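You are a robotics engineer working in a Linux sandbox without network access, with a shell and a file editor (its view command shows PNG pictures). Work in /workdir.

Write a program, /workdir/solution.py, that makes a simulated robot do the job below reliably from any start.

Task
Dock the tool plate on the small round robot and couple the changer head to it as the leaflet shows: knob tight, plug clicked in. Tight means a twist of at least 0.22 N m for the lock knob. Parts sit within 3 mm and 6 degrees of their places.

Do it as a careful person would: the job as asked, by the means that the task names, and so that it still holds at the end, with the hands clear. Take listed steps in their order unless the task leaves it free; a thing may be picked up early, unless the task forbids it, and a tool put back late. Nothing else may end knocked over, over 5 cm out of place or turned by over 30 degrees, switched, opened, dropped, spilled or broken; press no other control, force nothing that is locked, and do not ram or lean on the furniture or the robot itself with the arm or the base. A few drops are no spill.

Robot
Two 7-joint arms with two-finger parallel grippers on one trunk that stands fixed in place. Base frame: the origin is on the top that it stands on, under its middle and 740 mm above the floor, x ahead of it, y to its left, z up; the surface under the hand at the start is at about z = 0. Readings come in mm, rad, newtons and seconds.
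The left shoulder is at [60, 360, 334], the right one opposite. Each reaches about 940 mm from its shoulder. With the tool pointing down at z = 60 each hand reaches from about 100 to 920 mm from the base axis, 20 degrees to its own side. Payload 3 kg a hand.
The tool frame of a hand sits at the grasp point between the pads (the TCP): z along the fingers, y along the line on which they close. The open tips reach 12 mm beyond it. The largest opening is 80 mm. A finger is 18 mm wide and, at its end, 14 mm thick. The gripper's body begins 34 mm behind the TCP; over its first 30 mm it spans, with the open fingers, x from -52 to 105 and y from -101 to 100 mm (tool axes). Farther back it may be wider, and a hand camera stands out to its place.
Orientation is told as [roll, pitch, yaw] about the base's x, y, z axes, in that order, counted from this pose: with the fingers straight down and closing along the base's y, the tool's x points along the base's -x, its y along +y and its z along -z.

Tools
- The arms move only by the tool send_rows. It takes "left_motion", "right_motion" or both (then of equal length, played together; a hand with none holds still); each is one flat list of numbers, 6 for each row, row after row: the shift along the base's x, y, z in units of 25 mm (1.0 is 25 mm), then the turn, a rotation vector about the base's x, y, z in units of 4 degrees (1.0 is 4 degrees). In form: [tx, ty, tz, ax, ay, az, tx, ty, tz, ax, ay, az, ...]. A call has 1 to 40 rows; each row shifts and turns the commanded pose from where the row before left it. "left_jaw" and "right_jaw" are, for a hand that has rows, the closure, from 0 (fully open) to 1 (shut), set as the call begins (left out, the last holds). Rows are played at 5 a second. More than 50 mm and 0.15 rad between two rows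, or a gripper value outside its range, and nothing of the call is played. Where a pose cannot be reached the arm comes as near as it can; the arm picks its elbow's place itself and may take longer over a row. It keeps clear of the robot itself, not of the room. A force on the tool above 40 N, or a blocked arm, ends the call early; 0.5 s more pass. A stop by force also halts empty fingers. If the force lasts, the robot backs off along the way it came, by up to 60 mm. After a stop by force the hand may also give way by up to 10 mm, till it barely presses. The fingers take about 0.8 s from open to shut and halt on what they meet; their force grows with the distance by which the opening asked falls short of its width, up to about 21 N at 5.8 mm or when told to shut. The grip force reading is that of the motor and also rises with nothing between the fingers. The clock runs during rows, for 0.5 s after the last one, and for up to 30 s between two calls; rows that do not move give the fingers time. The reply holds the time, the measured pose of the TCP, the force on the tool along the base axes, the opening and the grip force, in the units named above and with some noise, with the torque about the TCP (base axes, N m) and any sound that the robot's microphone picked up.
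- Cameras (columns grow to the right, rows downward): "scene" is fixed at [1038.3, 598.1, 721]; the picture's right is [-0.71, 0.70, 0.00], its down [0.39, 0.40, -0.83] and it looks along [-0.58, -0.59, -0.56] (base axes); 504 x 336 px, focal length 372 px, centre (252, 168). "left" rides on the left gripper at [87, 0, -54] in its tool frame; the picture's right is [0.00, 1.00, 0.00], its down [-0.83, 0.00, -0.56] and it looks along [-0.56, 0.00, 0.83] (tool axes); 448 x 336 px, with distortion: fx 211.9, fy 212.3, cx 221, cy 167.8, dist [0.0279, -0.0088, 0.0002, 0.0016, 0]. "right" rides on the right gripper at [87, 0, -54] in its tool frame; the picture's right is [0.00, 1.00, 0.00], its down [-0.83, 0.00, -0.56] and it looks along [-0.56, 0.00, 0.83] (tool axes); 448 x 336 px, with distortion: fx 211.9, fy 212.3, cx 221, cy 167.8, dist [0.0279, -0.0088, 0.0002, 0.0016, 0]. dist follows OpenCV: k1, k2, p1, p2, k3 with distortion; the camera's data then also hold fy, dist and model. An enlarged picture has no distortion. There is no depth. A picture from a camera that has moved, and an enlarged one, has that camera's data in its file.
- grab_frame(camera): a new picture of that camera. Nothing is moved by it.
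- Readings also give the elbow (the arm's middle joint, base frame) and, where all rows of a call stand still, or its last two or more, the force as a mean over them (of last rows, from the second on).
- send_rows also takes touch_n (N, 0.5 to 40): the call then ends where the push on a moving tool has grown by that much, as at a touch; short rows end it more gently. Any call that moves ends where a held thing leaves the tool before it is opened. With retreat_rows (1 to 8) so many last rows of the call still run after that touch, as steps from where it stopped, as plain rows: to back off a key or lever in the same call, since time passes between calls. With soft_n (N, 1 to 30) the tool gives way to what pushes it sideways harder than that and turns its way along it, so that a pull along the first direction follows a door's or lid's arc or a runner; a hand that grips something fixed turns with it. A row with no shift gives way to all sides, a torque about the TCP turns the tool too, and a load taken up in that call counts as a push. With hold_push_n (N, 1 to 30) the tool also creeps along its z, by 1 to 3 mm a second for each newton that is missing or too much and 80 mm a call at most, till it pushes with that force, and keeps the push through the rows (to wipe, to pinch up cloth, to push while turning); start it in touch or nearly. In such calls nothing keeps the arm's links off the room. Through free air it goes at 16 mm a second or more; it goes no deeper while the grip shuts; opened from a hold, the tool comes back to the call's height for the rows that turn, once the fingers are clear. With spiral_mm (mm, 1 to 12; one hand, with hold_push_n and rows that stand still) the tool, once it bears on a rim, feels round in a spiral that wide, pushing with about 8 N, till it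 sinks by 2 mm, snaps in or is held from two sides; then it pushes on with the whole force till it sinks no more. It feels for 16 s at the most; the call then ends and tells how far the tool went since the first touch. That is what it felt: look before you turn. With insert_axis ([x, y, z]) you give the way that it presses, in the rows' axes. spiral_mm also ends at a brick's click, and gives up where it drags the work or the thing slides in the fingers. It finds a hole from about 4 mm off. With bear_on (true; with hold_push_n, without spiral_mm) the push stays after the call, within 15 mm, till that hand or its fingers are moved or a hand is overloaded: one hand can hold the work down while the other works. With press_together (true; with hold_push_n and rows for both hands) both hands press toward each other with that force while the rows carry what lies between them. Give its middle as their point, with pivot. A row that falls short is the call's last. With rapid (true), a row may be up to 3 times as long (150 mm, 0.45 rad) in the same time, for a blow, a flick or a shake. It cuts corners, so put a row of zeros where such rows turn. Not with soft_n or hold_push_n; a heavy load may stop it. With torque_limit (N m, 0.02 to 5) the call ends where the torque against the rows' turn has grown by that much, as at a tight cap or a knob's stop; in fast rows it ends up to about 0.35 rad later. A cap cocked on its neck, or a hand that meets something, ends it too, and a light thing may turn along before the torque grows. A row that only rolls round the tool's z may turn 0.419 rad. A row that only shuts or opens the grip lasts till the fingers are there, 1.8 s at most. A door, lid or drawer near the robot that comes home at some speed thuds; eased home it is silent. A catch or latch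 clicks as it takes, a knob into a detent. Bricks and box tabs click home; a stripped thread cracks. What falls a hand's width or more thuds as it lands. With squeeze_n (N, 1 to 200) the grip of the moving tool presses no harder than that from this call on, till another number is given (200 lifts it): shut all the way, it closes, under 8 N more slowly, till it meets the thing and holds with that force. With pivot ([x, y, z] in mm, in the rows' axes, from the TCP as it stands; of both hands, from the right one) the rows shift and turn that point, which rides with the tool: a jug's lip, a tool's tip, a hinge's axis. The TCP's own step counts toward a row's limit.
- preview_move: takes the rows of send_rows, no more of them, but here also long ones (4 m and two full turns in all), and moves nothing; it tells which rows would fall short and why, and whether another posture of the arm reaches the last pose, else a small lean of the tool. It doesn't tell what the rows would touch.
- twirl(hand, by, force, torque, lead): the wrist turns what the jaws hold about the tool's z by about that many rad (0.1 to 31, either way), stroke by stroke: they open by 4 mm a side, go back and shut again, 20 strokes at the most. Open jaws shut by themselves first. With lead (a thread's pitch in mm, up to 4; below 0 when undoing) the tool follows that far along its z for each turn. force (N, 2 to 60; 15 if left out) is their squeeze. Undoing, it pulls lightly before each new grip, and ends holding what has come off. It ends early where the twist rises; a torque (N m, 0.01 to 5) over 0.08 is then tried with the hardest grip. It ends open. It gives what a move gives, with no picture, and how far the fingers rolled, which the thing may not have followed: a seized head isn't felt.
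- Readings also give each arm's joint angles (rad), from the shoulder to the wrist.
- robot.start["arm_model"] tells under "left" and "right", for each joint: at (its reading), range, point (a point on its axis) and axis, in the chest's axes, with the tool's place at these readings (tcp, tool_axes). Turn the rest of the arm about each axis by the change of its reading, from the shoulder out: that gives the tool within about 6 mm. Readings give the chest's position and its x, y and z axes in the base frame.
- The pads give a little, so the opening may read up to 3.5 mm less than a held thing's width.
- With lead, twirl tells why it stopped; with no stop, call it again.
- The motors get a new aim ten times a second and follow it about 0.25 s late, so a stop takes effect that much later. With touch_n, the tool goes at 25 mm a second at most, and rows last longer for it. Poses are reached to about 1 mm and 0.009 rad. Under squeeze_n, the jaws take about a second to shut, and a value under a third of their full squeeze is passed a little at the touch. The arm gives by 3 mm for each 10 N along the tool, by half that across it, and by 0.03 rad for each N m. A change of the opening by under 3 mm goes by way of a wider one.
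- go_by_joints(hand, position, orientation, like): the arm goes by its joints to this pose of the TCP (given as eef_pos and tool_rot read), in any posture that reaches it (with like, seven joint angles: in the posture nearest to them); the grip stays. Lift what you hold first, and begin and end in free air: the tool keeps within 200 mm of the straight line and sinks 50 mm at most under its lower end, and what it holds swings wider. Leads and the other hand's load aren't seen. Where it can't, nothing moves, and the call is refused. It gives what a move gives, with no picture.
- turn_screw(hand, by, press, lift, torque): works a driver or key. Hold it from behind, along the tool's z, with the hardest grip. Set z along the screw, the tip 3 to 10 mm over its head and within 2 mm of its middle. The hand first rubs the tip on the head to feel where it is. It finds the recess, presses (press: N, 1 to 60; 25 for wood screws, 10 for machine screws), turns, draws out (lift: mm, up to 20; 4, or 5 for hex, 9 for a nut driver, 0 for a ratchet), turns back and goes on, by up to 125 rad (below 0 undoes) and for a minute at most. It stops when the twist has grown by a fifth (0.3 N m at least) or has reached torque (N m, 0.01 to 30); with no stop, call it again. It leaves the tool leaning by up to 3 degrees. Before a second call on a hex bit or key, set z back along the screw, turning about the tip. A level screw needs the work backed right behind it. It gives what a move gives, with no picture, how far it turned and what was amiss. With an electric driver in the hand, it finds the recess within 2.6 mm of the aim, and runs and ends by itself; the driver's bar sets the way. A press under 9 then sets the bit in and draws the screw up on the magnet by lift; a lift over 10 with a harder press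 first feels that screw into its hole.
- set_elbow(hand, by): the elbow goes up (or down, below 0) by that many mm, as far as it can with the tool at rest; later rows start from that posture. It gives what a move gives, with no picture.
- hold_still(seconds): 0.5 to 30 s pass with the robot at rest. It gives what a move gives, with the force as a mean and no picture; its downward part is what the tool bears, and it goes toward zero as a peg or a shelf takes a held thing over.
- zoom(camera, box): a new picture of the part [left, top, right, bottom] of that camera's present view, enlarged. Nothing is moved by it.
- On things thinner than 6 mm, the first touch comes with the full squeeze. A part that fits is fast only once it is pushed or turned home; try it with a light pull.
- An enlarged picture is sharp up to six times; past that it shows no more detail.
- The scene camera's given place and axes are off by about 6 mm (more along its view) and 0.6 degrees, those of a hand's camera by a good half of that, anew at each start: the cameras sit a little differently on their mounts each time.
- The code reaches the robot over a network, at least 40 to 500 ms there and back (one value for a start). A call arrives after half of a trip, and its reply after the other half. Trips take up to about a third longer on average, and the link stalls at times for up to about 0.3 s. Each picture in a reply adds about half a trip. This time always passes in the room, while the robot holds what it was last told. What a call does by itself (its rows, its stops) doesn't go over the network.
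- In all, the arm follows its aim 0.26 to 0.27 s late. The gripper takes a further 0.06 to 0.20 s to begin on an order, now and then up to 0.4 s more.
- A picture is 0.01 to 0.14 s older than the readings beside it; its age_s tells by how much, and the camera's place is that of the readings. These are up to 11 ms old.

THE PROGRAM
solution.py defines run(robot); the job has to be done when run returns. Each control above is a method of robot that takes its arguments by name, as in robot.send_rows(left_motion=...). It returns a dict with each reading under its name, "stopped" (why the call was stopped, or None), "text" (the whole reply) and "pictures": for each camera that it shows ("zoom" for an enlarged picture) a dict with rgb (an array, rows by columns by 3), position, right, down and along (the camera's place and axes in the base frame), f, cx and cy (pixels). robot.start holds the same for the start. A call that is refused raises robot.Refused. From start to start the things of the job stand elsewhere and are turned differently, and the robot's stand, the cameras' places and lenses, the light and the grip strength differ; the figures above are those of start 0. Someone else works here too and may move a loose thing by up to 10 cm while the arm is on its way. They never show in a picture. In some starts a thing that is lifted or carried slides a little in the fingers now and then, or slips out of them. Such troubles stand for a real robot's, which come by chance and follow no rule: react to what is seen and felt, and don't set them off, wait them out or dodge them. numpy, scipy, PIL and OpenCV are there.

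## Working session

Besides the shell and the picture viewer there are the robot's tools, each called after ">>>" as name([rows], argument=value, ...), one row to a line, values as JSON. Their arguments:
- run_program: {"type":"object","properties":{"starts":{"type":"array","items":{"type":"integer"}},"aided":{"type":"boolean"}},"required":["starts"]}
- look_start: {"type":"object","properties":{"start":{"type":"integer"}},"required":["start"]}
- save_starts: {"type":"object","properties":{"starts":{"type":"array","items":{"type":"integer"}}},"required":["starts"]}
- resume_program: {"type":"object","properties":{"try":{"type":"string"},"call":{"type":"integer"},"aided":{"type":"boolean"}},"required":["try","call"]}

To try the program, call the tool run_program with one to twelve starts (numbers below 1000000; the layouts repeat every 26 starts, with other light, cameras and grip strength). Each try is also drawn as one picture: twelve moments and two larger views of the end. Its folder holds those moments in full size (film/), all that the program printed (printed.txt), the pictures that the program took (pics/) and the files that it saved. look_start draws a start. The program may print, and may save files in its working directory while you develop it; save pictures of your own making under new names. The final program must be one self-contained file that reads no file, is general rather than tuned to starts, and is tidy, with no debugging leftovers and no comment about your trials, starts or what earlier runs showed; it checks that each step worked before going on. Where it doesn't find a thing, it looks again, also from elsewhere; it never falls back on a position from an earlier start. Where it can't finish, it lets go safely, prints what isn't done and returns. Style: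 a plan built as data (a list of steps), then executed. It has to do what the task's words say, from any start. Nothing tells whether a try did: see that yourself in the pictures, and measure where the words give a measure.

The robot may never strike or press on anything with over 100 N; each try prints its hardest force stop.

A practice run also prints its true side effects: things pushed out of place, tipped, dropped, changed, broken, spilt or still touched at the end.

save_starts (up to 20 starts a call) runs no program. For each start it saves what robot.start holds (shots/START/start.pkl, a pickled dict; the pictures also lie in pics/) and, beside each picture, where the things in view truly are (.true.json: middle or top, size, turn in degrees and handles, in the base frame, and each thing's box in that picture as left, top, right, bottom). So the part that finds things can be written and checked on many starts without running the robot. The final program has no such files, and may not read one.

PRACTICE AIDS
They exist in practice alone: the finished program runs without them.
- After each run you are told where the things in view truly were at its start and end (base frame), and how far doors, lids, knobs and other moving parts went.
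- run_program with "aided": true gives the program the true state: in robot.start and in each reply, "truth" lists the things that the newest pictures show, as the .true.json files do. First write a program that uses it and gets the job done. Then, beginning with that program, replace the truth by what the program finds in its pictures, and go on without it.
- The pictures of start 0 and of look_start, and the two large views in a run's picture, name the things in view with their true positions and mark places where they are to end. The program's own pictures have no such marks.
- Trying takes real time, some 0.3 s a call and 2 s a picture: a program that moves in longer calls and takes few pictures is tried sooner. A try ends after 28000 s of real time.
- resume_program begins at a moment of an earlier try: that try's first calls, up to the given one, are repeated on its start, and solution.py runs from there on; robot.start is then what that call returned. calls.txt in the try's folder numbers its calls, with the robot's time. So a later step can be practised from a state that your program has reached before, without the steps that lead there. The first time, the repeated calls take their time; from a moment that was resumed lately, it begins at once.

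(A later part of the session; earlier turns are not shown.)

```bash
cd /workdir && cat src/3_vision.py
```

```text
# -------------------------------------------------------------------------------------- vision

MOUNT_SLACK = np.array([3, 3, 3, 0.4, 0.4, 0.4])
NEUTRAL = np.array([0.2, -0.16])
HUES = {"blue": (134, 0.4), "green": (-150, 0.2), "gold": (-82, 0.22), "orange": (-49, 0.25), "red": (-5, 0.25),
        "blue ink": (124, 0.12), "orange ink": (-28, 0.14)}


def ramp(values, low, high):
    return np.clip((values - low) / (high - low), 0, 1).astype(np.float32)


def blurred(image, sigma):
    return cv2.GaussianBlur(image, (0, 0), sigma)


class Camera:
    """A camera, with what has been learnt of it: its mount's error, and the table's tint in its pictures."""

    def __init__(self, robot, name):
        picture = robot.start["pictures"][name]
        self.robot, self.name = robot, name
        self.size = np.array(picture["rgb"].shape[1::-1])
        self.focal, self.centre = picture["f"], np.array([picture["cx"], picture["cy"]])
        self.mount, self.bias, self.tint = np.zeros(6), np.zeros(3), np.zeros(2)
        self.learn_tint(View(picture, self))

    def learn_tint(self, view):
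        """The table is the commonest bluish thing in a wide picture."""
        chroma = view.chroma.reshape(-1, 2) + self.tint
        bluish = chroma[chroma[:, 1] - chroma[:, 0] > 0.2]
        if len(bluish) > 0.04 * len(chroma):
            self.tint = np.median(bluish, axis=0)
            for _ in range(4):
                self.tint = np.median(chroma[length(chroma - self.tint) < 0.08], axis=0)

    def take(self, middle=None, zoom=1.0, hand=None):
        """An enlarged picture, which is free of distortion."""
        half = self.size / 2 / np.clip(zoom, 1.02, 5)
        middle = np.clip(self.size / 2 if middle is None else middle, half, self.size - half)
        frame = [int(round(value)) for value in (*(middle - half), *(middle + half))]
        return View(ask(self.robot, "zoom", camera=self.name, box=frame)["pictures"]["zoom"], self, hand)


class View:
    """A picture, its camera, and the hand that the camera rides on."""

    def __init__(self, picture, camera, hand=None):
        self.rgb = np.asarray(picture["rgb"], np.float32)
        self.size = np.array(self.rgb.shape[1::-1])
        self.camera, self.hand, self.maps = camera, hand, {}
        self.given = np.eye(4)
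        axes = np.array([picture["right"], picture["down"], picture["along"]], float).T
        self.given[:3, :3] = Rotation.from_matrix(axes).as_matrix()
        self.given[:3, 3] = picture["position"] + camera.bias
        self.focal = np.array([picture["f"], picture.get("fy", picture["f"])], float)
        self.centre = np.array([picture["cx"], picture["cy"]], float) - 0.5

    def halved(self):
        if "halved" not in self.maps:
            half = self.maps["halved"] = copy.copy(self)
            half.rgb, half.maps = cv2.pyrDown(self.rgb), {}
            half.size, half.focal, half.centre = np.array(half.rgb.shape[1::-1]), self.focal / 2, self.centre / 2
        return self.maps["halved"]

    @property
    def chroma(self):
        """Log ratios of red and blue to green, less the table's."""
        logs = np.log(blurred(self.rgb, 0.7) + 4)
        return logs[..., [0, 2]] - logs[..., [1]] - self.camera.tint

    def colour(self, name):
        """For each pixel, from 0 to 1, how well it fits a colour."""
        if name not in self.maps:
            chroma = self.chroma
            tinge = chroma - NEUTRAL
            if name in HUES:
                hue, least = HUES[name]
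                fit = ramp(length(tinge), least - 0.07, least + 0.05) * ramp(np.abs(wrapped(heading(tinge) - hue)), 26, 14)
            elif name == "not gold":
                fit = 1 - self.colour("gold")
            elif name == "table":
                fit = ramp(length(chroma), 0.12, 0.06)
            elif name == "print":
                fit = ramp(blurred(self.edge_maps().max(0) * self.colour("white"), 5), 0.2, 0.55)
            elif name in ("steel", "black"):
                fit = ramp(length(chroma - NEUTRAL / 2), 0.32, 0.2)
            else:
                fit = ramp(length(tinge), 0.19, 0.11)
            self.maps[name] = fit
        return self.maps[name]

    def oddness(self, span):
        """How far each pixel stands out, in light or colour, from what lies within some pixels of it."""
        logs = np.log(blurred(self.rgb, 0.8) + 8)
        excess = logs - cv2.medianBlur((logs * 44 + 0.5).astype(np.uint8), 2 * int(span) + 1) / 44
        return np.maximum(ramp(np.abs(excess.mean(2)), 0.05, 0.25), ramp(np.abs(excess[..., 0] - excess[..., 2]), 0.08, 0.17))

    def edge_maps(self):
        """For eight directions, how clearly an edge crosses each pixel or its neighbours."""
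        if "edges" not in self.maps:
            smooth = blurred(self.rgb, 0.7)
            dx, dy = (cv2.Sobel(smooth, cv2.CV_32F, *order) / 8 for order in ((1, 0), (0, 1)))
            xx, yy, xy = (dx * dx).sum(2), (dy * dy).sum(2), (dx * dy).sum(2)
            strength = ramp(np.sqrt(xx + yy) / (smooth.mean(2) + 25), 0.012, 0.05)
            angle = np.arctan2(2 * xy, xx - yy) / 2
            maps = [strength * ramp(np.abs(np.cos(angle - k * np.pi / 8)), 0.75, 0.96) for k in range(8)]
            self.maps["edges"] = np.array([(cv2.dilate(each, None) + blurred(each, 1)) / 2 for each in maps])
        return self.maps["edges"]

    @property
    def pose(self):
        return self.given @ nudge(self.camera.mount)

    @property
    def eye(self):
        return self.pose[:3, 3]

    def project(self, points, camera=None):
        camera = self.pose if camera is None else camera
        local = (points - camera[:3, 3]) @ camera[:3, :3]
        return self.centre + self.focal * local[..., :2] / np.maximum(local[..., 2:], 1e-3)

    def at_height(self, pixels, z):
        """Where the rays through these pixels meet a level."""
        flat = (np.asarray(pixels, float) - self.centre) / self.focal
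        rays = np.concatenate([flat, np.ones_like(flat[..., :1])], -1) @ self.pose[:3, :3].T
        return self.eye + rays * (z - self.eye[2]) / np.minimum(rays[..., 2:], -1e-3)

    def scale(self, point):
        """Pixels for each mm at that point."""
        return self.focal[0] / max((point - self.eye) @ self.pose[:3, 2], 1)

    def shows(self, points, others=()):
        pixels, eye = self.project(points), self.eye
        seen = ((pixels > 2) & (pixels < self.size - 3)).all(1)
        for other in [*others, *([self.hand] if self.hand else [])]:
            seen[seen] = ~other.hides(points[seen], eye)
        return seen


def outline(thing, view, others=()):
    """The edge points that a view should show: in the thing's frame, as pixels, with their normals."""
    edges = thing.shape.edges
    eye = moved(inverse(thing.pose), view.eye)
    sight = unit(eye - edges[:, :3])
    first, second = ((edges[:, i:i + 3] * sight).sum(1) for i in (6, 9))
    bend = (edges[:, 6:9] * edges[:, 9:]).sum(1)
    creased = (np.minimum(first, second) > 0) & ((bend < 0.5) | (bend > 0.99999))
    edges = edges[(first * second < 0) | creased]
    edges = edges[view.shows(moved(thing.pose, edges[:, :3]), [thing, *others])]
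    pixels = view.project(moved(thing.pose, edges[:, :3]))
    along = unit(view.project(moved(thing.pose, edges[:, :3] + 0.05 * edges[:, 3:6])) - pixels)
    return edges[:, :3], pixels, along[:, ::-1] * (1, -1)


def patches(thing, view, others=()):
    """For each of a thing's colours, pixels at which a view should show it. Sides that mirror are left out."""
    faces, colours = thing.shape.faces, thing.shape.colours
    facing = (faces[:, 3:] * unit(moved(inverse(thing.pose), view.eye) - faces[:, :3])).sum(1) > 0.35
    on_gold = any(other.name == "plate" and other.distance(thing.middle) < 10 for other in others)
    mirroring = ("grey", "black", "steel") if on_gold and upright(thing) else ("grey", "black")
    facing &= (faces[:, 5] > 0.7) | np.isin(colours, mirroring, invert=True)
    result = {}
    for colour in sorted(set(colours[facing]) - {""}):
        points = moved(thing.pose, faces[facing & (colours == colour), :3])
        points = points[::len(points) // 50 + 1]
        points = points[view.shows(points, [thing, *others])]
        if len(points) > 3:
            result[colour] = view.project(points)
    return result


def surround(thing, view, others=()):
    """Pixels just outside a thing, where the table should show if the thing stands on it."""
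    hull = cv2.convexHull(view.project(moved(thing.pose, thing.shape.corners)).astype(np.float32))[:, 0]
    hull = np.r_[hull, hull[:1]]
    run = np.r_[0, np.cumsum(length(np.diff(hull, axis=0)))]
    pixels = np.stack([np.interp(np.linspace(0, run[-1], 40, endpoint=False), run, each) for each in hull.T], 1)
    pixels += 5.5 * unit(pixels - pixels.mean(0))
    return pixels[view.shows(view.at_height(pixels, 0), others)]


def colour_score(thing, view, others=()):
    fits = [sample(view.colour(colour), pixels[None]).mean() for colour, pixels in patches(thing, view, others).items()]
    return float(np.mean(fits)) if fits else 0.0


def sample(image, pixels):
    pixels = pixels.astype(np.float32)
    return cv2.remap(image, pixels[..., 0], pixels[..., 1], cv2.INTER_LINEAR, borderMode=cv2.BORDER_REPLICATE)


def nearest_edges(view, pixels, normals, reach):
    """For each pixel: the distance along its normal to the clearest edge nearby, and how clear that is."""
    steps = np.arange(-reach - 2, reach + 2.01, 0.5)
    profile = sample(view.rgb, pixels[:, None] + steps[:, None] * normals[:, None])
    slope = length(gaussian_filter1d(profile, 1.6, axis=1, order=1))[:, 3:-3]
    steps = steps[3:-3]
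    before, here, after = slope[:, :-2], slope[:, 1:-1], slope[:, 2:]
    peaks = np.where((here >= before) & (here > after), here, 0)
    best = (np.sqrt(peaks) * np.exp(-0.7 * (steps[1:-1] / reach) ** 2)).argmax(1)
    before, peak, after = (values[np.arange(len(best)), best] for values in (before, peaks, after))
    fraction = np.clip(0.25 * (before - after) / np.minimum(before - 2 * peak + after, -1e-6), -0.25, 0.25)
    contrast = peak / (profile.mean((1, 2)) + 25)
    return steps[best + 1] + fraction, np.clip((contrast - 0.006) / 0.02, 0, 1)


def refine(thing, views, slack, others=(), axes=None, reaches=(5, 3, 2), mount_slack=np.zeros(6)):
    """Fit a thing's edges to pictures. Its score is the share of edges found where they should be.

    `slack` tells how far it may shift along and turn about `axes` (the base's if left out);
    `mount_slack` does the same for the camera's mount, which is then corrected too.
    """
    frame = np.eye(4) if axes is None else axes.copy()
    frame[:3, 3] = thing.middle
    before, after = frame, inverse(frame) @ thing.pose
    slack = np.r_[slack, mount_slack].astype(float)
    free, values, mount = slack > 0, np.zeros(12), views[0].camera.mount.copy()
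    for reach in reaches:
        current, matches = thing.at(before @ nudge(values[:6]) @ after), []
        for view in views:
            points, pixels, normals = outline(current, view, others)
            if len(points):
                shifts, weights = nearest_edges(view, pixels, normals, reach)
                matches.append((view, points, pixels + shifts[:, None] * normals, normals, weights))
        if sum(len(match[1]) for match in matches) < 12:
            return Thing(thing.name, thing.pose, thing.shape)

        def misses():
            placed, shift = before @ nudge(values[:6]) @ after, values[6:] if free[6:].any() else None
            return np.concatenate([
                ((view.project(moved(placed, points), None if shift is None else view.given @ nudge(mount + shift))
                  - found) * normals).sum(1) for view, points, found, normals, _ in matches])

        def residuals(guess):
            values[free] = guess
            miss = misses() / (reach / 4)
            return np.r_[np.sqrt(weights * np.log1p(miss ** 2)) * np.sign(miss), 2 * guess / slack[free]]

        weights = np.concatenate([match[4] for match in matches])
        values[free] = least_squares(residuals, values[free] + 1e-3, x_scale=slack[free], max_nfev=12,
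                                     diff_step=None).x
        if free[6:].any():
            views[0].camera.mount[:] = mount + values[6:]
    score = float(np.mean(weights * np.exp(-0.5 * misses() ** 2)))
    return Thing(thing.name, before @ nudge(values[:6]) @ after, thing.shape, score)


def slide(thing, view, radius, others=()):
    """Slide a thing over its level, by up to about that radius, to where its edges and colours fit best."""
    while view.scale(thing.middle) * min(thing.shape.radius, 70) > 42:
        view = view.halved()
    points, pixels, normals = outline(thing, view, others)
    colours = patches(thing, view, others)
    if len(pixels) < 12 or not colours:
        return Thing(thing.name, thing.pose, thing.shape)
    anchor = moved(thing.pose, points.mean(0))
    reach = int(np.clip(radius * view.scale(anchor), 2, 24))

    def gathered(maps, layers, at):
        padded = np.pad(maps, ((0, 0), (reach, reach), (reach, reach)))
        windows = sliding_window_view(padded, (2 * reach + 1,) * 2, axis=(1, 2))
        return windows[layers, at[:, 1].round().astype(int), at[:, 0].round().astype(int)].mean(0)

    fit = gathered(view.edge_maps(), (heading(normals) / 22.5).round().astype(int) % 8, pixels)
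    fit = fit * (0.15 + np.mean([gathered(view.colour(name)[None], 0, at) for name, at in colours.items()], axis=0))
    around = surround(thing, view) if abs(thing.skin[:, 2].min()) < 11 else []
    if len(around):
        fit *= 0.2 + 0.8 * gathered(view.colour("table")[None], 0, around)
    best = np.array(np.unravel_index(fit.argmax(), fit.shape))[::-1] - reach
    shift = view.at_height(view.project(anchor) + best, anchor[2]) - anchor
    return Thing(thing.name, pose(shift) @ thing.pose, thing.shape, float(fit.max()))


def judged(thing, view, others=(), slack=None):
    """Fit a thing that stands on a level to a picture, and score it by its edges and colours."""
    symmetric = thing.name in ROUND_PARTS and upright(thing)
    reach = max(2.5, view.scale(thing.middle) * min(thing.shape.radius, 70) / 12)
    thing = refine(thing, [view], slack or [4, 4, 0, 0, 0, 0 if symmetric else 6], others, reaches=(reach, reach / 2 + 1, 2))
    thing.score *= 0.2 + 0.8 * colour_score(thing, view, others)
    around = surround(thing, view, others) if abs(thing.skin[:, 2].min()) < 11 else []
    if len(around):
        thing.score *= ramp(sample(view.colour("table"), around[None]).mean(), -0.1, 0.7)
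    return thing


def fit_in_hand(part, view, tool):
    """Fit a held part to a picture: as it was gripped or, if that fits clearly better, slid or swung."""
    spin = 0 if part.name in ROUND_PARTS else 1.5
    best = refine(part, [view], [1.5, 0.5, 0.4, 0.4, 1, spin], axes=tool, reaches=(7, 4, 2))
    coarse = view.halved()
    guesses = [part.at(tool @ pose((0, 0, sunk), pitch=swing) @ inverse(tool) @ part.pose)
               for sunk in (-3, 0, 3, 6, 10, 14) for swing in (0, -7, 7, -15, 15, -25, 25)]
    guesses = best_first(slide(guess, coarse, 9) for guess in guesses)
    for guess in guesses[:3]:
        guess = refine(guess, [view], [3, 1, 3, 0.5, 5, 2 * spin], axes=tool, reaches=(7, 4, 2))
        sideways = abs(moved(inverse(tool), guess.middle)[1] - moved(inverse(tool), part.middle)[1])
        if guess.score > best.score + 0.08 and sideways < 3:
            best = guess
    return best


def visible_share(thing, view, others=()):
    return view.shows(thing.skin, others).mean()


def seeds(view, solid, others):
    """Pixels at which a blob of a solid's colour and size stands out, the clearest first."""
    span, coarse = np.sort(np.ptp(solid.corners, axis=0))[1] * view.scale(view.at_height(view.size / 2, 0)), view
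    while span > 20:
        span, coarse = span / 2, coarse.halved()
    plain = solid.colour == "steel"
    image = coarse.oddness(2 * span + 2) if plain else coarse.colour(solid.colour)
    blob = blurred(image, 0.3 * span + 0.3) - (1.3 if plain else 0.8) * blurred(image, 1.3 * span + 1)
    peaks = np.argwhere((blob == cv2.dilate(blob, np.ones((int(span) | 1,) * 2))) & (blob > 0.08))
    for pixel in peaks[np.argsort(-blob[tuple(peaks.T)])][:40, ::-1] * view.focal / coarse.focal:
        level = level_under(view, pixel, 6, others)
        spot = view.at_height(pixel, level + 6)
        if length(spot[:2]) < 1300 and view.shows(spot[None], others)[0]:
            yield pixel, level


def rest_poses(name, lying):
    """The ways in which a thing can rest on a level: standing, or lying after a fall."""
    if lying:
        turns = [pose(yaw=yaw, pitch=90) for yaw in range(0, 360, 12)] if name in ROUND_PARTS else []
    elif name in ROUND_PARTS:
        turns = [pose()]
    else:
        turns = [pose(yaw=yaw) for yaw in range(0, 180 if name == "holder" else 360, 9)]
    return [pose(-moved(turn, SHAPES[name].corners)[:, 2].min() * UP) @ turn for turn in turns]


def end_for_end(thing):
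    return thing.at(pose(thing.middle, 180) @ pose(-thing.middle) @ thing.pose)


def search(name, view, others=(), may_lie=False):
    """Things of this kind that a picture seems to show. Lying ones have to fit a little better."""
    shape, found = SHAPES[name], []
    solid = max(shape.solids, key=lambda each: (each.colour in HUES, bool(each.colour), each.hull.volume))
    sites = itertools.islice(seeds(view, solid, others), 3 if solid.colour in HUES else 8)
    for (pixel, level), lying in itertools.product(sites, {False, may_lie}):
        guesses = []
        for rest in rest_poses(name, lying):
            anchor = moved(rest, solid.corners.mean(0))
            guess = Thing(name, pose(view.at_height(pixel, level + anchor[2]) - anchor) @ rest)
            guesses.append(slide(guess, view, 0.3 * shape.radius + 8))
        guesses = best_first(guess for guess in guesses if guess.score > 0.15)[:2]
        for guess in guesses + [end_for_end(guess) for guess in guesses if lying]:
            thing = judged(guess, view, others)
            thing.score -= 0.06 * lying
            clash = any(other.distance(thing.skin).min() < -6 or other.distance(thing.middle) < 3 for other in others)
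            if not clash and visible_share(thing, view, others) > 0.55:
                found.append(thing)
    return found


def level_under(view, pixel, height, others):
    """The height of the surface that bears what is seen at a pixel: the table, or a flat top over it."""
    tops = [(FLAT_TOPS[other.name], other) for other in others if other.name in FLAT_TOPS]
    return max((top for top, other in tops if other.distance(view.at_height(pixel, top + height) - (height + 2) * UP) < 0),
               default=0.0)


def table_region(view):
    """The outlines, as pixels, of the large table-coloured areas."""
    mask = cv2.morphologyEx((view.colour("table") > 0.5).astype(np.uint8), cv2.MORPH_OPEN, np.ones((5, 5)))
    outlines = cv2.findContours(mask, cv2.RETR_LIST, cv2.CHAIN_APPROX_NONE)[0]
    return [each for each in outlines if cv2.contourArea(each) > 0.015 * mask.size]


def find_drum(view):
    """Where the round robot's body stands in a wide picture, whichever way it faces."""
    table = view.at_height(np.vstack(table_region(view))[:, 0], 0)[:, :2]
    low, high = np.maximum(table.min(0), -1100), np.minimum(table.max(0), 1100)
    places = [np.array([x, y, 0]) for x in np.arange(low[0], high[0], 80) for y in np.arange(low[1], high[1], 80)]
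    guesses = [Thing("drum", pose(place)) for place in places]
    guesses = [slide(guess, view, 50) for guess in guesses if visible_share(guess, view) > 0.7]
    guesses = best_first(guesses)[:4]
    return max((judged(guess, view, slack=[10, 10, 0, 0, 0, 0]) for guess in guesses), key=by_score)


def ring_pixels(centre, view):
    """Where a picture shows the middles of the two rings on the round robot that stands near a place."""
    steps = np.arange(-100, 100, 0.5)
    grid = centre + np.dstack([*np.meshgrid(steps, steps), np.full((len(steps),) * 2, 100)])
    radii = np.hypot(*np.mgrid[-40:41, -40:41]) / 2
    band = np.exp(-0.5 * ((radii - 13.5) / 1.5) ** 2)
    stencil = band / band.sum() - (radii < 20) / (radii < 20).sum()
    matches = [cv2.filter2D(sample(view.colour(ring.colour), view.project(grid)), -1, stencil) for ring in RINGS]
    middles = np.array([grid.reshape(-1, 3)[match.argmax()] for match in matches])
    clear = min(match.max() for match in matches) > 0.17 and abs(length(middles[1] - middles[0]) - 76) < 15
    return view.project(middles) if clear else None


def find_rings(centre, view):
    """The round robot, if a picture shows its rings."""
    pixels = ring_pixels(centre, view)
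    if pixels is None:
        return None
    blue, orange = view.at_height(pixels, 100)
    return Thing("round robot", pose((blue + orange) / 2 - 100 * UP, heading(orange - blue)))


def tune_camera(rings, views):
    """Correct a hand camera's mount until its pictures of the round robot agree. Returns the round robot."""
    sightings = [(view, ring_pixels(rings.pose[:3, 3], view)) for view in views]
    sightings = [(view, pixels) for view, pixels in sightings if pixels is not None]
    if len(sightings) < 4:
        raise Trouble("too few pictures show the rings")

    def placed(values):
        return rings.pose @ pose((values[0], values[1], 0), values[2])

    def residuals(values):
        middles = moved(placed(values), [ring.centre for ring in RINGS])
        misses = [view.project(middles, view.given @ nudge(values[3:])) - pixels for view, pixels in sightings]
        return np.r_[np.ravel(misses), 0.5 * values[3:] / MOUNT_SLACK]

    values = least_squares(residuals, np.full(9, 1e-3), loss="soft_l1").x
    views[0].camera.mount[:] = values[3:]
    return refine(rings.at(placed(values)), views, [1, 1, 0, 0, 0, 0.5], reaches=(3, 2), mount_slack=MOUNT_SLACK / 2)


def leaflet_guesses(view):
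    """Poses at which the leaflet's foot runs along a straight border of the table's colour."""
    guesses = []
    for border in table_region(view):
        corners = view.at_height(cv2.approxPolyDP(border, 2.0, True)[:, 0], 0)
        for first, second in zip(corners, np.roll(corners, 1, axis=0)):
            if 70 < length(second - first) < 470:
                for start, end in ((first, second), (second, first)):
                    turn = pose(yaw=heading(end - start))
                    guesses += [pose(start - moved(turn, (-210, -95, 0))) @ turn,
                                pose(end - moved(turn, (210, -95, 0))) @ turn]
    return [Thing("leaflet", guess) for guess in guesses if length(guess[:2, 3]) < 1300]


def leaflet_support(leaflet, view, others):
    """How much of a leaflet's outline a picture shows against the table, with print inside it."""
    _, pixels, normals = outline(leaflet, view, others)
    faces = moved(leaflet.pose, leaflet.shape.faces[::5, :3])
    faces = faces[view.shows(faces, others)]
    if len(pixels) < 5 or len(faces) < 5:
        return 0.0
    outward = 4 * normals * np.sign(((pixels - view.project(leaflet.middle)) * normals).sum(1))[:, None]
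    table, inside = view.colour("table"), view.project(faces)[None]
    border = (sample(table, (pixels + outward)[None]) - 2 * sample(table, (pixels - outward)[None])).sum()
    return float(border + (0.5 * sample(view.colour("print"), inside) - sample(table, inside) - 0.15).sum())


def find_leaflet(views, others):
    guesses = [guess for view in views for guess in leaflet_guesses(view)]
    for _ in range(2):
        for guess in guesses:
            guess.score = sum(leaflet_support(guess, view, others) for view in views)
        guesses = best_first(guesses)[:4]
        best = guesses[0] if guesses and guesses[0].score > 20 else None
        guesses += [refine(guess, views, [15, 15, 0, 0, 0, 4], others, reaches=(8, 4)) for guess in guesses]
    return best
```

```bash
cd /workdir && cat src/4_arm.py
```

```text
# ---------------------------------------------------------------------------------------- arms

UPPER_ARM, FOREARM = slice(0, 5), slice(5, 15)
LINK_RADII = [62] * 10 + [70, 80] + [55] * 3
HAND_BALLS = np.array([[0, 0, -20, 55], [0, 62, -70, 50], [0, -62, -70, 50], [90, 0, -65, 30]])
BALL_RADII = np.r_[LINK_RADII, HAND_BALLS[:, 3]]


class Arm:
    """One arm with its hand and camera: what it can reach, where it is, and its motions."""

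    def __init__(self, robot, side, readings):
        self.robot, self.side, self.readings = robot, side, readings
        self.camera = Camera(robot, side)
        model, chest = robot.start["arm_model"][side], np.eye(4)
        chest[:3] = np.c_[np.transpose(readings["chest axes"]), readings["chest position"]]
        self.zero, self.limits = np.array(model["at"]), np.array(model["range"])
        self.points, self.axes = moved(chest, model["point"]), unit(np.array(model["axis"]) @ chest[:3, :3].T)
        self.tool_at_zero = np.eye(4)
        self.tool_at_zero[:3] = chest[:3] @ np.r_[np.c_[np.transpose(model["tool_axes"]), model["tcp"]], [[0, 0, 0, 1]]]
        self.twists = np.zeros((7, 4, 4))
        self.twists[:, :3, :3] = np.cross(np.eye(3), self.axes[:, None])
        self.twists[:, :3, 3] = np.cross(self.points, self.axes)
        self.shoulder = self.points[0]
        self.roll_sign = np.sign(self.chain(self.zero[None])[1][0, 6] @ -self.tool_at_zero[:3, 2])
        self.aim = self.tool

    # What the readings tell.

    @property
    def tool(self):
        roll, pitch, yaw = np.degrees(self.readings[self.side + "_tool_rot"])
        return pose(self.readings[self.side + "_eef_pos"] + self.camera.bias, yaw, pitch, roll) @ TOOL_DOWN

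    @property
    def joints(self):
        return np.array(self.readings[self.side + "_joint angles"])

    @property
    def state(self):
        return self.unwound(state_of(self.tool), self.joints[6])

    @property
    def opening(self):
        return self.readings[self.side + "_gripper_width"]

    # Kinematics.

    def azimuth(self, states):
        return heading(states[..., :2] - self.shoulder[:2])

    def unwound(self, states, wrist=None):
        """The same states, with the yaw that lies nearest to the wrist's angle (or its mid range)."""
        states = np.array(states, float)
        wrist = self.limits[6].mean() if wrist is None else wrist
        near = self.azimuth(states) + self.roll_sign * np.degrees(wrist)
        states[..., 3] = near + wrapped(states[..., 3] - near)
        return states

    def chain(self, joints):
        """For rows of joint angles: a point on each joint's axis, the axes, and the tool's pose."""
        change = (joints - self.zero)[..., None, None]
        links = np.eye(4) + np.sin(change) * self.twists + (1 - np.cos(change)) * (self.twists @ self.twists)
        for joint in range(1, 7):
            links[:, joint] = links[:, joint - 1] @ links[:, joint]
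        points, axes = ((links[..., :3, :3] @ vectors[..., None])[..., 0] for vectors in (self.points, self.axes))
        return points + links[..., :3, 3], axes, links[:, 6] @ self.tool_at_zero

    def joint_step(self, joints, goals, scale, freedom, damping):
        """A least change of the joints toward some poses of the tool, and how far off those are."""
        points, axes, tools = self.chain(joints)
        twist = Rotation.from_matrix(goals[:, :3, :3] @ tools[:, :3, :3].transpose(0, 2, 1)).as_rotvec()
        error = np.c_[(goals[:, :3, 3] - tools[:, :3, 3]) / scale, twist]
        jacobian = np.concatenate([np.cross(axes, tools[:, None, :3, 3] - points) / scale, axes], 2) * freedom[:, None]
        gain = np.linalg.solve(jacobian.transpose(0, 2, 1) @ jacobian + damping * np.eye(6), error[..., None])
        step = (jacobian @ gain)[..., 0] * freedom
        return step / np.maximum(1, 2 * np.abs(step).max(1, keepdims=True)), length(error)

    def solve(self, states):
        """Joint angles for hand states, elbow up, and whether each state is reached."""
        goals, joints = tool_poses(states), np.tile([0, 0.2, 0, 2.0, 0, 0.9, 0], (len(states), 1))
        joints[:, 0] = np.radians(self.azimuth(states)) * np.sign(self.axes[0, 2])
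        joints[:, 6] = np.radians(states[:, 3] - self.azimuth(states)) * self.roll_sign
        for _ in range(24):
            joints = np.clip(joints, self.limits[:, 0], self.limits[:, 1])
            step, error = self.joint_step(joints, goals, 300, np.array([1, 1, 0.15, 1, 1, 1, 1]), 0.002)
            joints = joints + step
        return joints, error < 0.005

    def track(self, states):
        """The joint angles that the arm will pass through: it moves its joints as little as it can."""
        joints, result = self.joints[None], []
        for goal in tool_poses(states):
            for _ in range(3):
                joints = joints + self.joint_step(joints, goal[None], 1000, np.ones(7), 1e-5)[0]
            result.append(joints[0])
        return np.array(result)

    def balls(self, joints):
        """Centres of balls (see BALL_RADII) that fill the links and the hand."""
        points, axes, tools = self.chain(np.reshape(joints, (-1, 7)))

        def housing(joint, reach):
            return [points[:, joint] + side * reach * axes[:, joint] for side in (1, -1)]

        def link(joint):
            return [points[:, joint] + (points[:, joint + 1] - points[:, joint]) * share for share in (0.25, 0.5, 0.75)]

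        centres = housing(1, 68) + link(1) + housing(3, 58) + housing(5, 62) + link(3)
        in_tool = [(0, 0, -260), (0, 0, -205), (0, 0, -150), *HAND_BALLS[:, :3]]
        return np.stack(centres + [tools[:, :3, :3] @ point + tools[:, :3, 3] for point in np.array(in_tool)], 1)

    def postures(self, states):
        return self.balls(self.solve(np.array(states, float))[0])

    def silhouette(self, inset=0):
        """Points round the arm as it stands now."""
        balls = zip(self.balls(self.joints)[0], BALL_RADII)
        return np.vstack([centre + circle(radius - inset, 0, 12) for centre, radius in balls])

    # Motions.

    def call(self, control, **arguments):
        reply = ask(self.robot, control, **arguments)
        self.readings.update(reply)
        return reply

    def rows(self, states):
        """The rows that take the commanded pose through these states."""
        poses = np.r_[self.aim[None], tool_poses(states)]
        twists = Rotation.from_matrix(poses[1:, :3, :3] @ poses[:-1, :3, :3].transpose(0, 2, 1)).as_rotvec()
        return np.c_[np.diff(poses[:, :3, 3], axis=0) / 25, np.degrees(twists) / 4].ravel().tolist()

    def trust_readings(self, share):
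        """Bring the remembered command closer to the measured pose."""
        gap = inverse(self.aim) @ self.tool
        twist = Rotation.from_matrix(gap[:3, :3]).as_rotvec(degrees=True)
        self.aim = self.aim @ nudge(share * np.r_[gap[:3, 3], twist])

    def play(self, states, opening=None, **options):
        """Send one row for each state. Returns the last reply."""
        if opening is not None:
            options[self.side + "_jaw"] = float(np.clip(1 - opening / 80, 0, 1))
        for first in range(0, len(states), 40):
            part = states[first:first + 40]
            reply = self.call("send_rows", **{self.side + "_motion": self.rows(part)}, **options)
            self.aim = tool_poses(part[-1])[0]
            astray = length(self.aim[:3, 3] - self.tool[:3, 3]) > 8
            self.trust_readings(1.0 if reply["stopped"] or astray or "hold_push_n" in options else 0.3)
            if reply["stopped"] or astray:
                break
        return reply

    @property
    def commanded(self):
        return self.unwound(state_of(self.aim), self.joints[6])

    def glide(self, goal, step=30.0, **options):
        """Go straight to a state nearby."""
        start, goal = self.commanded, np.array(goal, float)
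        goal[3] = start[3] + wrapped(goal[3] - start[3])
        return self.play(spaced([start, goal], step)[1:], **options)

    def shift(self, offset, step=30.0, **options):
        return self.glide(self.commanded + np.r_[offset, 0, 0], step, **options)

    def settle(self, goal, tolerance=0.5):
        """Go to a state nearby and work off the error that remains across the table."""
        for _ in range(5):
            self.glide(goal, 12)
            if length(self.state[:2] - goal[:2]) < tolerance:
                break
            self.trust_readings(0.7)

    def set_opening(self, opening):
        return self.play([self.commanded] * 3, opening)

    def lift_elbow(self):
        self.call("set_elbow", hand=self.side, by=80)
        self.trust_readings(0.3)

    def can_play(self, states):
        """Whether the robot itself expects to reach all of these states."""
        states = states[np.unique(np.linspace(0, len(states) - 1, 38).astype(int))]
        return "fall short" not in ask(self.robot, "preview_move", **{self.side + "_motion": self.rows(states)})["text"]

    def set_bias(self, bias):
        """Shift what this arm reads, so that both arms agree on where things are."""
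        self.camera.bias = self.camera.bias + bias
        self.aim = pose(bias) @ self.aim

    # Pictures.

    def look_at_pixel(self, pixel, zoom):
        return self.camera.take(pixel, zoom, Thing("hand", self.tool, hand_shape(round(self.opening), False)))

    def look(self, point=None, radius=None):
        """The camera's whole picture, or one enlarged to show that radius round a point."""
        if point is None:
            return self.look_at_pixel(None, 1)
        local = moved(inverse(self.tool @ CAMERA_IN_TOOL), point)
        pixel = self.camera.centre + self.camera.focal * local[:2] / local[2]
        return self.look_at_pixel(pixel, self.camera.size[1] / 2 / (self.camera.focal * radius / local[2]))


def spaced(states, step):
    """States along straight lines through the given ones, at most `step` mm and a like angle apart."""
    result = [np.array(states[0], float)]
    for start, end in zip(states, states[1:]):
        change = np.subtract(end, start)
        count = int(np.ceil(max(length(change[:3]) / step, length(change[3:]) / min(7.5, step / 2), 1e-6)))
        result += [start + change * (i + 1) / count for i in range(count)]
    return np.array(result)
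```

```bash
cd /workdir && cat src/5_plan.py
```

```text
# ------------------------------------------------------------------------------------ planning

@dataclass(frozen=True)
class Grip:
    """A way to hold a part: its width there, and how far above its foot the fingertips end."""
    width: float
    tips: float
    any_yaw: bool = True
    cost: float = 0

    @property
    def opening(self):
        return self.width + 20


GRIPS = {
    "blue post": [Grip(20, 16), Grip(10, 38.5, cost=25)],
    "orange post": [Grip(20, 16), Grip(7, 38.5, cost=25)],
    "plate": [Grip(8, 24), Grip(54, 9.5, any_yaw=False, cost=15)],
    "pin": [Grip(12, 15.5)],
    "head": [Grip(54, 4, any_yaw=False)],
    "knob": [Grip(35, 3)],
    "plug": [Grip(18, 15)],
}
YAWS = np.arange(0, 360, 15)
PITCH_TIERS = ((0,), (15, -15, 25, -25), (5, -5, 10, -10, 30, -30, 36, -36, 43, 50))
FINGER_TIP = np.array([9, 0, 12])
HOVER = 55
DETOUR = 90
OVERHANG = 15
ARM_GAPS = (35, 0)


@dataclass(order=True)
class Choice:
    """A hand state for an arm, with what goes with it."""
    cost: float
    arm: Arm = field(compare=False)
    state: np.ndarray = field(compare=False)
    grip: Grip = field(default=None, compare=False)
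    direct: bool = field(default=True, compare=False)
    shift: np.ndarray = field(default=None, compare=False)
    slack: np.ndarray = field(default=None, compare=False)


def ranked(costs, arm, states, **details):
    return sorted(Choice(cost, arm, state, **details) for cost, state in zip(costs, states) if np.isfinite(cost))


def raised(states, height):
    return np.asarray(states, float) + [0, 0, height, 0, 0]


def in_hand(part, tool):
    """The part as it lies in the tool's frame. A round part is spun about its axis to face the fingers."""
    held = inverse(tool) @ part.pose
    if part.name in ROUND_PARTS:
        across = unit(np.cross((0, 1, 0), held[:3, 2]))
        held[:3, :2] = np.c_[across, np.cross(held[:3, 2], across)]
    return part.at(held)


def lean(held):
    """The angle between a held part's axis and the hand's."""
    return angle_between(held.pose[:3, 2], -UP)


def grasp_states(part, grip, pitches):
    """Hand states from which the fingers close on a part, and nothing else of the hand touches it."""
    axis = part.pose[:3, 2]
    if grip.any_yaw and upright(part):
        yaws = YAWS
    else:
        yaws = heading(axis if grip.any_yaw else part.pose[:3, 0]) + np.array([0, 180])
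    states = np.array([[0, 0, 0, yaw, pitch] for yaw in yaws for pitch in pitches], float)
    turns = tool_poses(states)[:, :3, :3]
    along, down = (np.abs(vector @ turns) @ FINGER_TIP for vector in (axis, UP))
    states[:, :3] = moved(part.pose, (grip.tips + along)[:, None] * UP)
    states[:, 2] = np.maximum(states[:, 2], part.skin[:, 2].min() + down + 2)
    gaps = hand_shape(round(grip.opening)).distance((part.skin - states[:, None, :3]) @ turns).min(1)
    return states[(gaps > 2) & (-turns[:, :, 2] @ axis > -0.02)]


class World:
    """What stands where, and which hand states and paths keep clear of it."""

    def __init__(self, arms):
        self.arms, self.things, self.failures = arms, {}, []
        self.fixtures = [Thing("mast", pose())] + [Thing("arm base", pose(arm.shoulder * (1, 1, 0))) for arm in arms]
        self.table = self.known_free = np.zeros((0, 2))
        self.note_free(np.vstack([arm.silhouette() for arm in arms] + [thing.skin for thing in self.fixtures]))

    def others(self, *skip):
        return [thing for key, thing in self.things.items() if key not in skip] + self.fixtures

    def skins(self, *skip):
        return np.vstack([thing.skin for thing in self.others(*skip)])

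    def note_free(self, points):
        """No wall stands between points that lie inside the room."""
        self.known_free = hull_of(self.known_free, points[:, :2])

    def beyond(self, points, *areas):
        """How far points lie outside the outline of some areas."""
        sides = ConvexHull(np.vstack(areas)).equations
        return (points[..., :2] @ sides[:, :2].T + sides[:, 2]).max(-1)

    def overhang(self, balls):
        """How far postures reach past the table's edge, where a wall may stand."""
        return np.maximum((self.beyond(balls, self.table, self.known_free) + BALL_RADII).max(1), 0)

    def rate(self, arm, states, opening, skip=(), held=None, margin=2.5, most_overhang=np.inf):
        """A cost for each hand state: infinite if out of reach or closer to something than the margin."""
        joints, reached = arm.solve(states)
        slack = np.minimum(joints - arm.limits[:, 0], arm.limits[:, 1] - joints) - [0, 0, 0, 0.04, 0, 0, 0.06]
        slack = np.c_[slack, joints[:, 3] - 0.5]
        balls, tools, hand = arm.balls(joints), tool_poses(states), hand_shape(round(opening))
        overhang = self.overhang(balls)
        other_shoulder = (length(balls - arm.shoulder * (1, -1, 1)) - BALL_RADII).min(1)
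        cost = 30 * np.maximum(0.35 - slack, 0).sum(1) + 0.4 * overhang + 0.004 * np.maximum(190 - other_shoulder, 0) ** 2
        cost[~reached | (slack.min(1) < 0.03) | (overhang > most_overhang)] = np.inf
        points = self.skins(*skip)
        foreign = KDTree(points[length(points[:, :2] - arm.shoulder[:2]) > 190], balanced_tree=False)
        link_gaps = foreign.query(balls[:, FOREARM], distance_upper_bound=130)[0] - BALL_RADII[FOREARM]
        margins = np.broadcast_to(margin, len(states))
        for i in np.flatnonzero(np.isfinite(cost)):
            back, tool = inverse(tools[i]), tools[i]
            near = moved(back, points[length(points - moved(tool, (0, 0, -60))) < 175])
            gap = min(hand.distance(near).min(initial=50), link_gaps[i].min(),
                      (hand.distance(moved(back, balls[i, UPPER_ARM])) - BALL_RADII[UPPER_ARM]).min())
            if held is not None:
                gap = min(gap, held.distance(near).min(initial=50), moved(tool, held.skin)[:, 2].min())
            floor = moved(tool, hand.corners)[:, 2].min()
            cost[i] += np.inf if gap < margins[i] or floor < 1.2 else 0.03 * max(25 - gap, 0) ** 2
        return cost

    def rate_descent(self, arm, states, opening, skip=(), margin=2.5):
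        """As rate, for states that are entered from straight above. Those like one that failed cost more."""
        cost = self.rate(arm, states, opening, skip, margin=margin)
        usable = np.isfinite(cost)
        if usable.any():
            cost[usable] += 0.5 * self.rate(arm, raised(states[usable], HOVER), opening, skip)
        for failure in self.failures:
            alike = (np.abs(states - failure.state) < (20, 20, 20, 35, 8)).all(1)
            cost += 50 * alike * (failure.arm is arm)
        return cost

    def effort(self, arm, states, active):
        """A small cost for the way to these states, for waking the other arm, and for crowding it."""
        change, crossing = states - arm.state, np.maximum(-np.sign(arm.shoulder[1]) * states[:, 1], 0)
        return 0.004 * length(change[:, :3]) + 0.012 * np.abs(change[:, 3]) + 8 * (arm is not active) + 0.07 * crossing

    def hidden_share(self, points, state, skip=()):
        """The share of some points that other things hide from the camera."""
        eye = (tool_poses(state)[0] @ CAMERA_IN_TOOL)[:3, 3]
        return np.any([thing.hides(points, eye) for thing in self.others(*skip)], axis=0).mean()

    def placings(self, arm, key, held, grip, seat, margin=2.5):
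        """Ways to put a held part at a pose, the cheapest first."""
        tools = [seat @ pose(yaw=yaw) @ inverse(held.pose) for yaw in (YAWS if held.name in ROUND_PARTS else [0])]
        states = [state_of(tool) for tool in tools if abs(tool[2, 1]) < 0.15 and tool[2, 2] < -0.3]
        if not states:
            return []
        states = arm.unwound(states)
        off_centre = np.abs(states[:, 3] - arm.azimuth(states) - arm.roll_sign * np.degrees(arm.limits[6].mean()))
        return ranked(self.rate_descent(arm, states, grip.width + 12, [key], margin) + 0.015 * off_centre, arm, states)

    def grasps(self, key, seat, active, most_lean=90):
        """Ways to grip a part, counting what it then costs to seat it or to set it down in between."""
        part, choices, endings = self.things[key], [], {}
        spots = part.skin[::len(part.skin) // 20 + 1]
        for pitches in PITCH_TIERS:
            for grip, arm in itertools.product(GRIPS[part.name] if upright(part) else GRIPS[part.name][:1], self.arms):
                states = arm.unwound(grasp_states(part, grip, pitches))
                if not len(states) or (choices and min(choices).cost < grip.cost + 15):
                    continue
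                cost = self.rate_descent(arm, states, grip.opening, [key]) + grip.cost
                cost += self.effort(arm, states, active) + 0.45 * np.abs(states[:, 4]) * upright(part)
                for choice in ranked(cost, arm, states, grip=grip)[:12]:
                    held = in_hand(part, tool_poses(choice.state)[0])
                    kind = (arm.side, grip, *(held.pose[:3, :3].round(1).ravel() + 0.0))
                    if kind not in endings:
                        placings = self.placings(arm, key, held, grip, seat) if lean(held) < most_lean else []
                        endings[kind] = placings[0].cost if placings else np.inf
                    choice.direct = endings[kind] < DETOUR
                    choice.cost += 0.1 * lean(held) + min(endings[kind], DETOUR)
                    choice.cost += sum(20 * self.hidden_share(spots, raised(choice.state, z), [key]) for z in (0, HOVER))
                    choices.append(choice)
            if choices and min(choices).cost < 30:
                break
        return sorted(choices)

    def free_places(self, key):
        """Poses on the open table at which a part could be set down: standing before lying, the roomiest first."""
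        part, centre = self.things[key], self.things["round robot"].pose[:3, 3]
        places = np.array([centre * (1, 1, 0) + radius * direction(yaw) for radius in (230, 290, 350) for yaw in YAWS])
        room = np.minimum(KDTree(self.skins(key)[:, :2]).query(places[:, :2])[0], -self.beyond(places, self.table))
        awkward = np.min([np.abs(length(places - arm.shoulder * (1, 1, 0)) - 520) for arm in self.arms], axis=0)
        order = np.argsort(0.05 * length(places - part.pose[:3, 3]) + 0.1 * awkward - np.minimum(room, 130))
        places = [places[i] for i in order if room[i] > part.shape.radius + 25][:8]
        rests = [rest_poses(part.name, False)[::10], [] if upright(part) else rest_poses(part.name, True)[::5]]
        return [pose(place) @ rest for group in rests for place in places for rest in group]

    def with_thing(self, key, thing):
        """A copy of the world in which one thing stands elsewhere."""
        world = copy.copy(self)
        world.things = {**self.things, key: thing}
        return world

    def pushes(self, key, seat, active):
        """Ways to slide a flat or lying part, with shut fingers, to where it can be gripped."""
        part, points, choices = self.things[key], self.skins(key), []
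        ways = [(0, 1, 0), (0, -1, 0)] + ([(-1, 0, 0)] if upright(part) else [(0, 0, 1), (0, 0, -1)])
        for forward in np.array(ways) @ part.pose[:3, :3].T:
            ends = []
            for distance in (35, 55, 80, 110, 140):
                there = part.at(pose(distance * forward) @ part.pose)
                if there.distance(points).min() < min(12, part.distance(points).min() - 2) or not self.bears(there):
                    break
                grasps = self.with_thing(key, there).grasps(key, seat, active)
                ends += [(grasp.cost + 0.1 * distance, distance) for grasp in grasps[:1]]
            behind = part.middle + ((part.skin - part.middle) @ forward).min() * forward
            for arm, gap in itertools.product(self.arms if ends else (), (17, 23, 30)):
                states = arm.unwound([[*(behind - gap * forward), heading(forward) + yaw, pitch]
                                      for yaw in (0, 90, 180, 270) for pitch in range(-28, 50, 7)])
                states[:, 2] = part.skin[:, 2].min() + np.abs(tool_poses(states)[:, 2, :3]) @ FINGER_TIP + 3
                cost = self.rate_descent(arm, states, 0) + self.effort(arm, states, active) + 0.2 * np.abs(states[:, 4])
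                states, cost = states[np.isfinite(cost)], cost[np.isfinite(cost)]
                for end_cost, distance in sorted(ends)[:3] if len(states) else ():
                    shift = (distance + gap - 14) * forward
                    way_cost = np.max([self.rate_descent(arm, states + np.r_[share * shift, 0, 0], 0, [key])
                                       for share in (0.33, 0.67, 1)], axis=0)
                    choices += ranked(cost + way_cost + end_cost, arm, states, shift=shift, slack=(gap - 12) * forward)
        return sorted(choices)

    def bears(self, thing):
        """Whether a thing is well inside the edge of the table, or of the round robot if it is up there."""
        if thing.skin[:, 2].min() > 50:
            return length((thing.skin - self.things["round robot"].middle)[:, :2]).max() < 105
        return self.beyond(thing.skin, self.table).max() < -30

    def viewpoints(self, arms, active, target, distance, skip=(), yaws=YAWS[::2], pitches=(0, -15, 20)):
        """Hand states from which the camera sees a point unhindered, above and beside the fingers."""
        choices, spots = [], target + circle(25, 8, 6)
        for arm in arms:
            states = np.array([[0, 0, 0, yaw, pitch] for yaw in yaws for pitch in pitches], float)
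            cameras = tool_poses(states) @ CAMERA_IN_TOOL
            states[:, :3] = target - distance * cameras[:, :3, :3] @ unit(np.array([0, -0.25, 1])) - cameras[:, :3, 3]
            states = arm.unwound(states)
            cost = self.rate(arm, states, 80, margin=20, most_overhang=OVERHANG)
            for choice in ranked(cost + self.effort(arm, states, active) + 0.15 * np.abs(states[:, 4]), arm, states):
                choice.cost += 60 * self.hidden_share(spots, choice.state, skip)
                choices.append(choice)
        return sorted(choices)

    def routes(self, arm, goal, opening, skip=(), held=None):
        """Clear paths to a state, one state for each row. Tight or winding ones only if there are no others."""
        start, goal, found = arm.commanded, np.array(goal, float), []
        most_overhang = self.overhang(arm.postures([start, goal])).max() + OVERHANG

        def costs(states, margin=9):
            from_ends = np.minimum(length(states[:, :2] - start[:2]), length(states[:, :2] - goal[:2]))
            return self.rate(arm, states, opening, skip, held, np.minimum(1 + from_ends / 3, margin), most_overhang)

        for paths, margin in ((self.plain_paths(arm, start, goal), 22), (self.plain_paths(arm, start, goal), 9),
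                              (self.winding_paths(start, goal, costs), 9)):
            for path in paths:
                states = spaced(path, 35 if held or margin < 22 else 45)[1:]
                cost = costs(states, margin)
                if np.isfinite(cost).all():
                    found.append((cost.max() + 0.3 * len(states), states))
                    if cost.max() < max(cost[0], cost[-1]) + 4 or len(found) > 5:
                        break
            if found:
                break
        return [states for _, states in sorted(found, key=lambda pair: pair[0])]

    def plain_paths(self, arm, start, goal):
        """Straight there, or up, across and down."""
        yield [start, goal]
        for height, eased in itertools.product((max(start[2], goal[2]), 170, 240, 320, 410), (False, True)):
            if height >= max(start[2], goal[2]) - (60 if height > 400 else 0):
                ends = [self.eased(arm, state) if eased else state.copy() for state in (start, goal)]
                ends[0][2] = ends[1][2] = height
                yield [start, *ends, goal]
                yield [start, *self.arc(arm, *ends), goal]

    @staticmethod
    def winding_paths(start, goal, costs):
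        """The shortest clear path through a web of states picked at random, if there is one."""
        chance = np.random.default_rng(0)
        scatter = chance.normal(size=(900, 5)) * chance.uniform(0.2, 1.5, (900, 1)) * (90, 90, 130, 40, 15)
        scatter[:, 2] = np.abs(scatter[:, 2])
        nodes = np.vstack([start, goal, start + chance.uniform(-0.4, 1.4, (900, 1)).clip(0, 1) * (goal - start) + scatter])
        cost = np.r_[0, 0, costs(nodes[2:])]
        nodes, cost = nodes[np.isfinite(cost)], cost[np.isfinite(cost)]
        links = length((nodes[:, None] - nodes) / (35, 35, 35, 12, 7)) ** 1.3 * (20 + cost[:, None] + cost)
        for _ in range(40):
            before, chain = dijkstra(links, indices=1, return_predecessors=True)[1], [0]
            while before[chain[-1]] >= 0:
                chain.append(before[chain[-1]])
            if chain[-1] != 1:
                return
            legs = [spaced(nodes[[a, b]], 35)[1:] for a, b in zip(chain, chain[1:])]
            blocked = np.repeat(np.arange(len(legs)), [len(leg) for leg in legs])[np.isinf(costs(np.vstack(legs)))]
            if not len(blocked):
                yield nodes[chain]
                return
            for leg in blocked:
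                links[chain[leg], chain[leg + 1]] = links[chain[leg + 1], chain[leg]] = 0

    def rows_on_course(self, arm, states):
        """How many rows of a path the arm can play before its elbow strays toward a possible wall."""
        planned, actual = self.overhang(arm.postures(states)), self.overhang(arm.balls(arm.track(states)))
        return np.r_[actual > np.maximum(planned + 5, OVERHANG), True].argmax()

    @staticmethod
    def eased(arm, state):
        """A state in the same direction from the shoulder, at a comfortable reach."""
        reach = np.clip(length(state[:2] - arm.shoulder[:2]), 390, 660)
        return np.r_[(arm.shoulder + reach * direction(arm.azimuth(state)))[:2], state[2:4], 0]

    @staticmethod
    def arc(arm, start, end):
        """States from one to another, swinging round the shoulder."""
        polar = [np.r_[length(state[:2] - arm.shoulder[:2]), arm.azimuth(state), state[2:]] for state in (start, end)]
        return [np.r_[(arm.shoulder + each[0] * direction(each[1]))[:2], each[2:]] for each in np.linspace(*polar, 5)]

    @staticmethod
    def gap_between(first_balls, second_balls):
        """For each posture of the first arm, its least distance from any posture of the second."""
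        gaps = length(first_balls[:, None, :, None] - second_balls[None, :, None])
        return (gaps - BALL_RADII[:, None] - BALL_RADII).min((1, 2, 3))

    def parkings(self, arm, needed, wanted, least_gap):
        """States in which an idle arm leaves room for postures that the other one needs, and may want later."""
        states = np.array([[*(arm.shoulder + reach * direction(azimuth))[:2], z, azimuth + twist, 0]
                           for reach in (290, 380, 480, 580) for azimuth in range(-90, 91, 10) for z in (330, 470)
                           for twist in (0, 90, -90)])
        balls = arm.postures(states)
        gap = self.gap_between(balls, needed)
        states, balls, gap = (values[gap > least_gap] for values in (states, balls, gap))
        if not len(states):
            return []
        cost = self.rate(arm, states, arm.opening, margin=25, most_overhang=OVERHANG) + self.effort(arm, states, arm)
        cost += 0.15 * np.maximum(130 - gap, 0) + 0.5 * np.maximum(40 - gap, 0)
        cost += 0.15 * np.maximum(130 - self.gap_between(balls, wanted), 0)
        return ranked(cost, arm, states)
```

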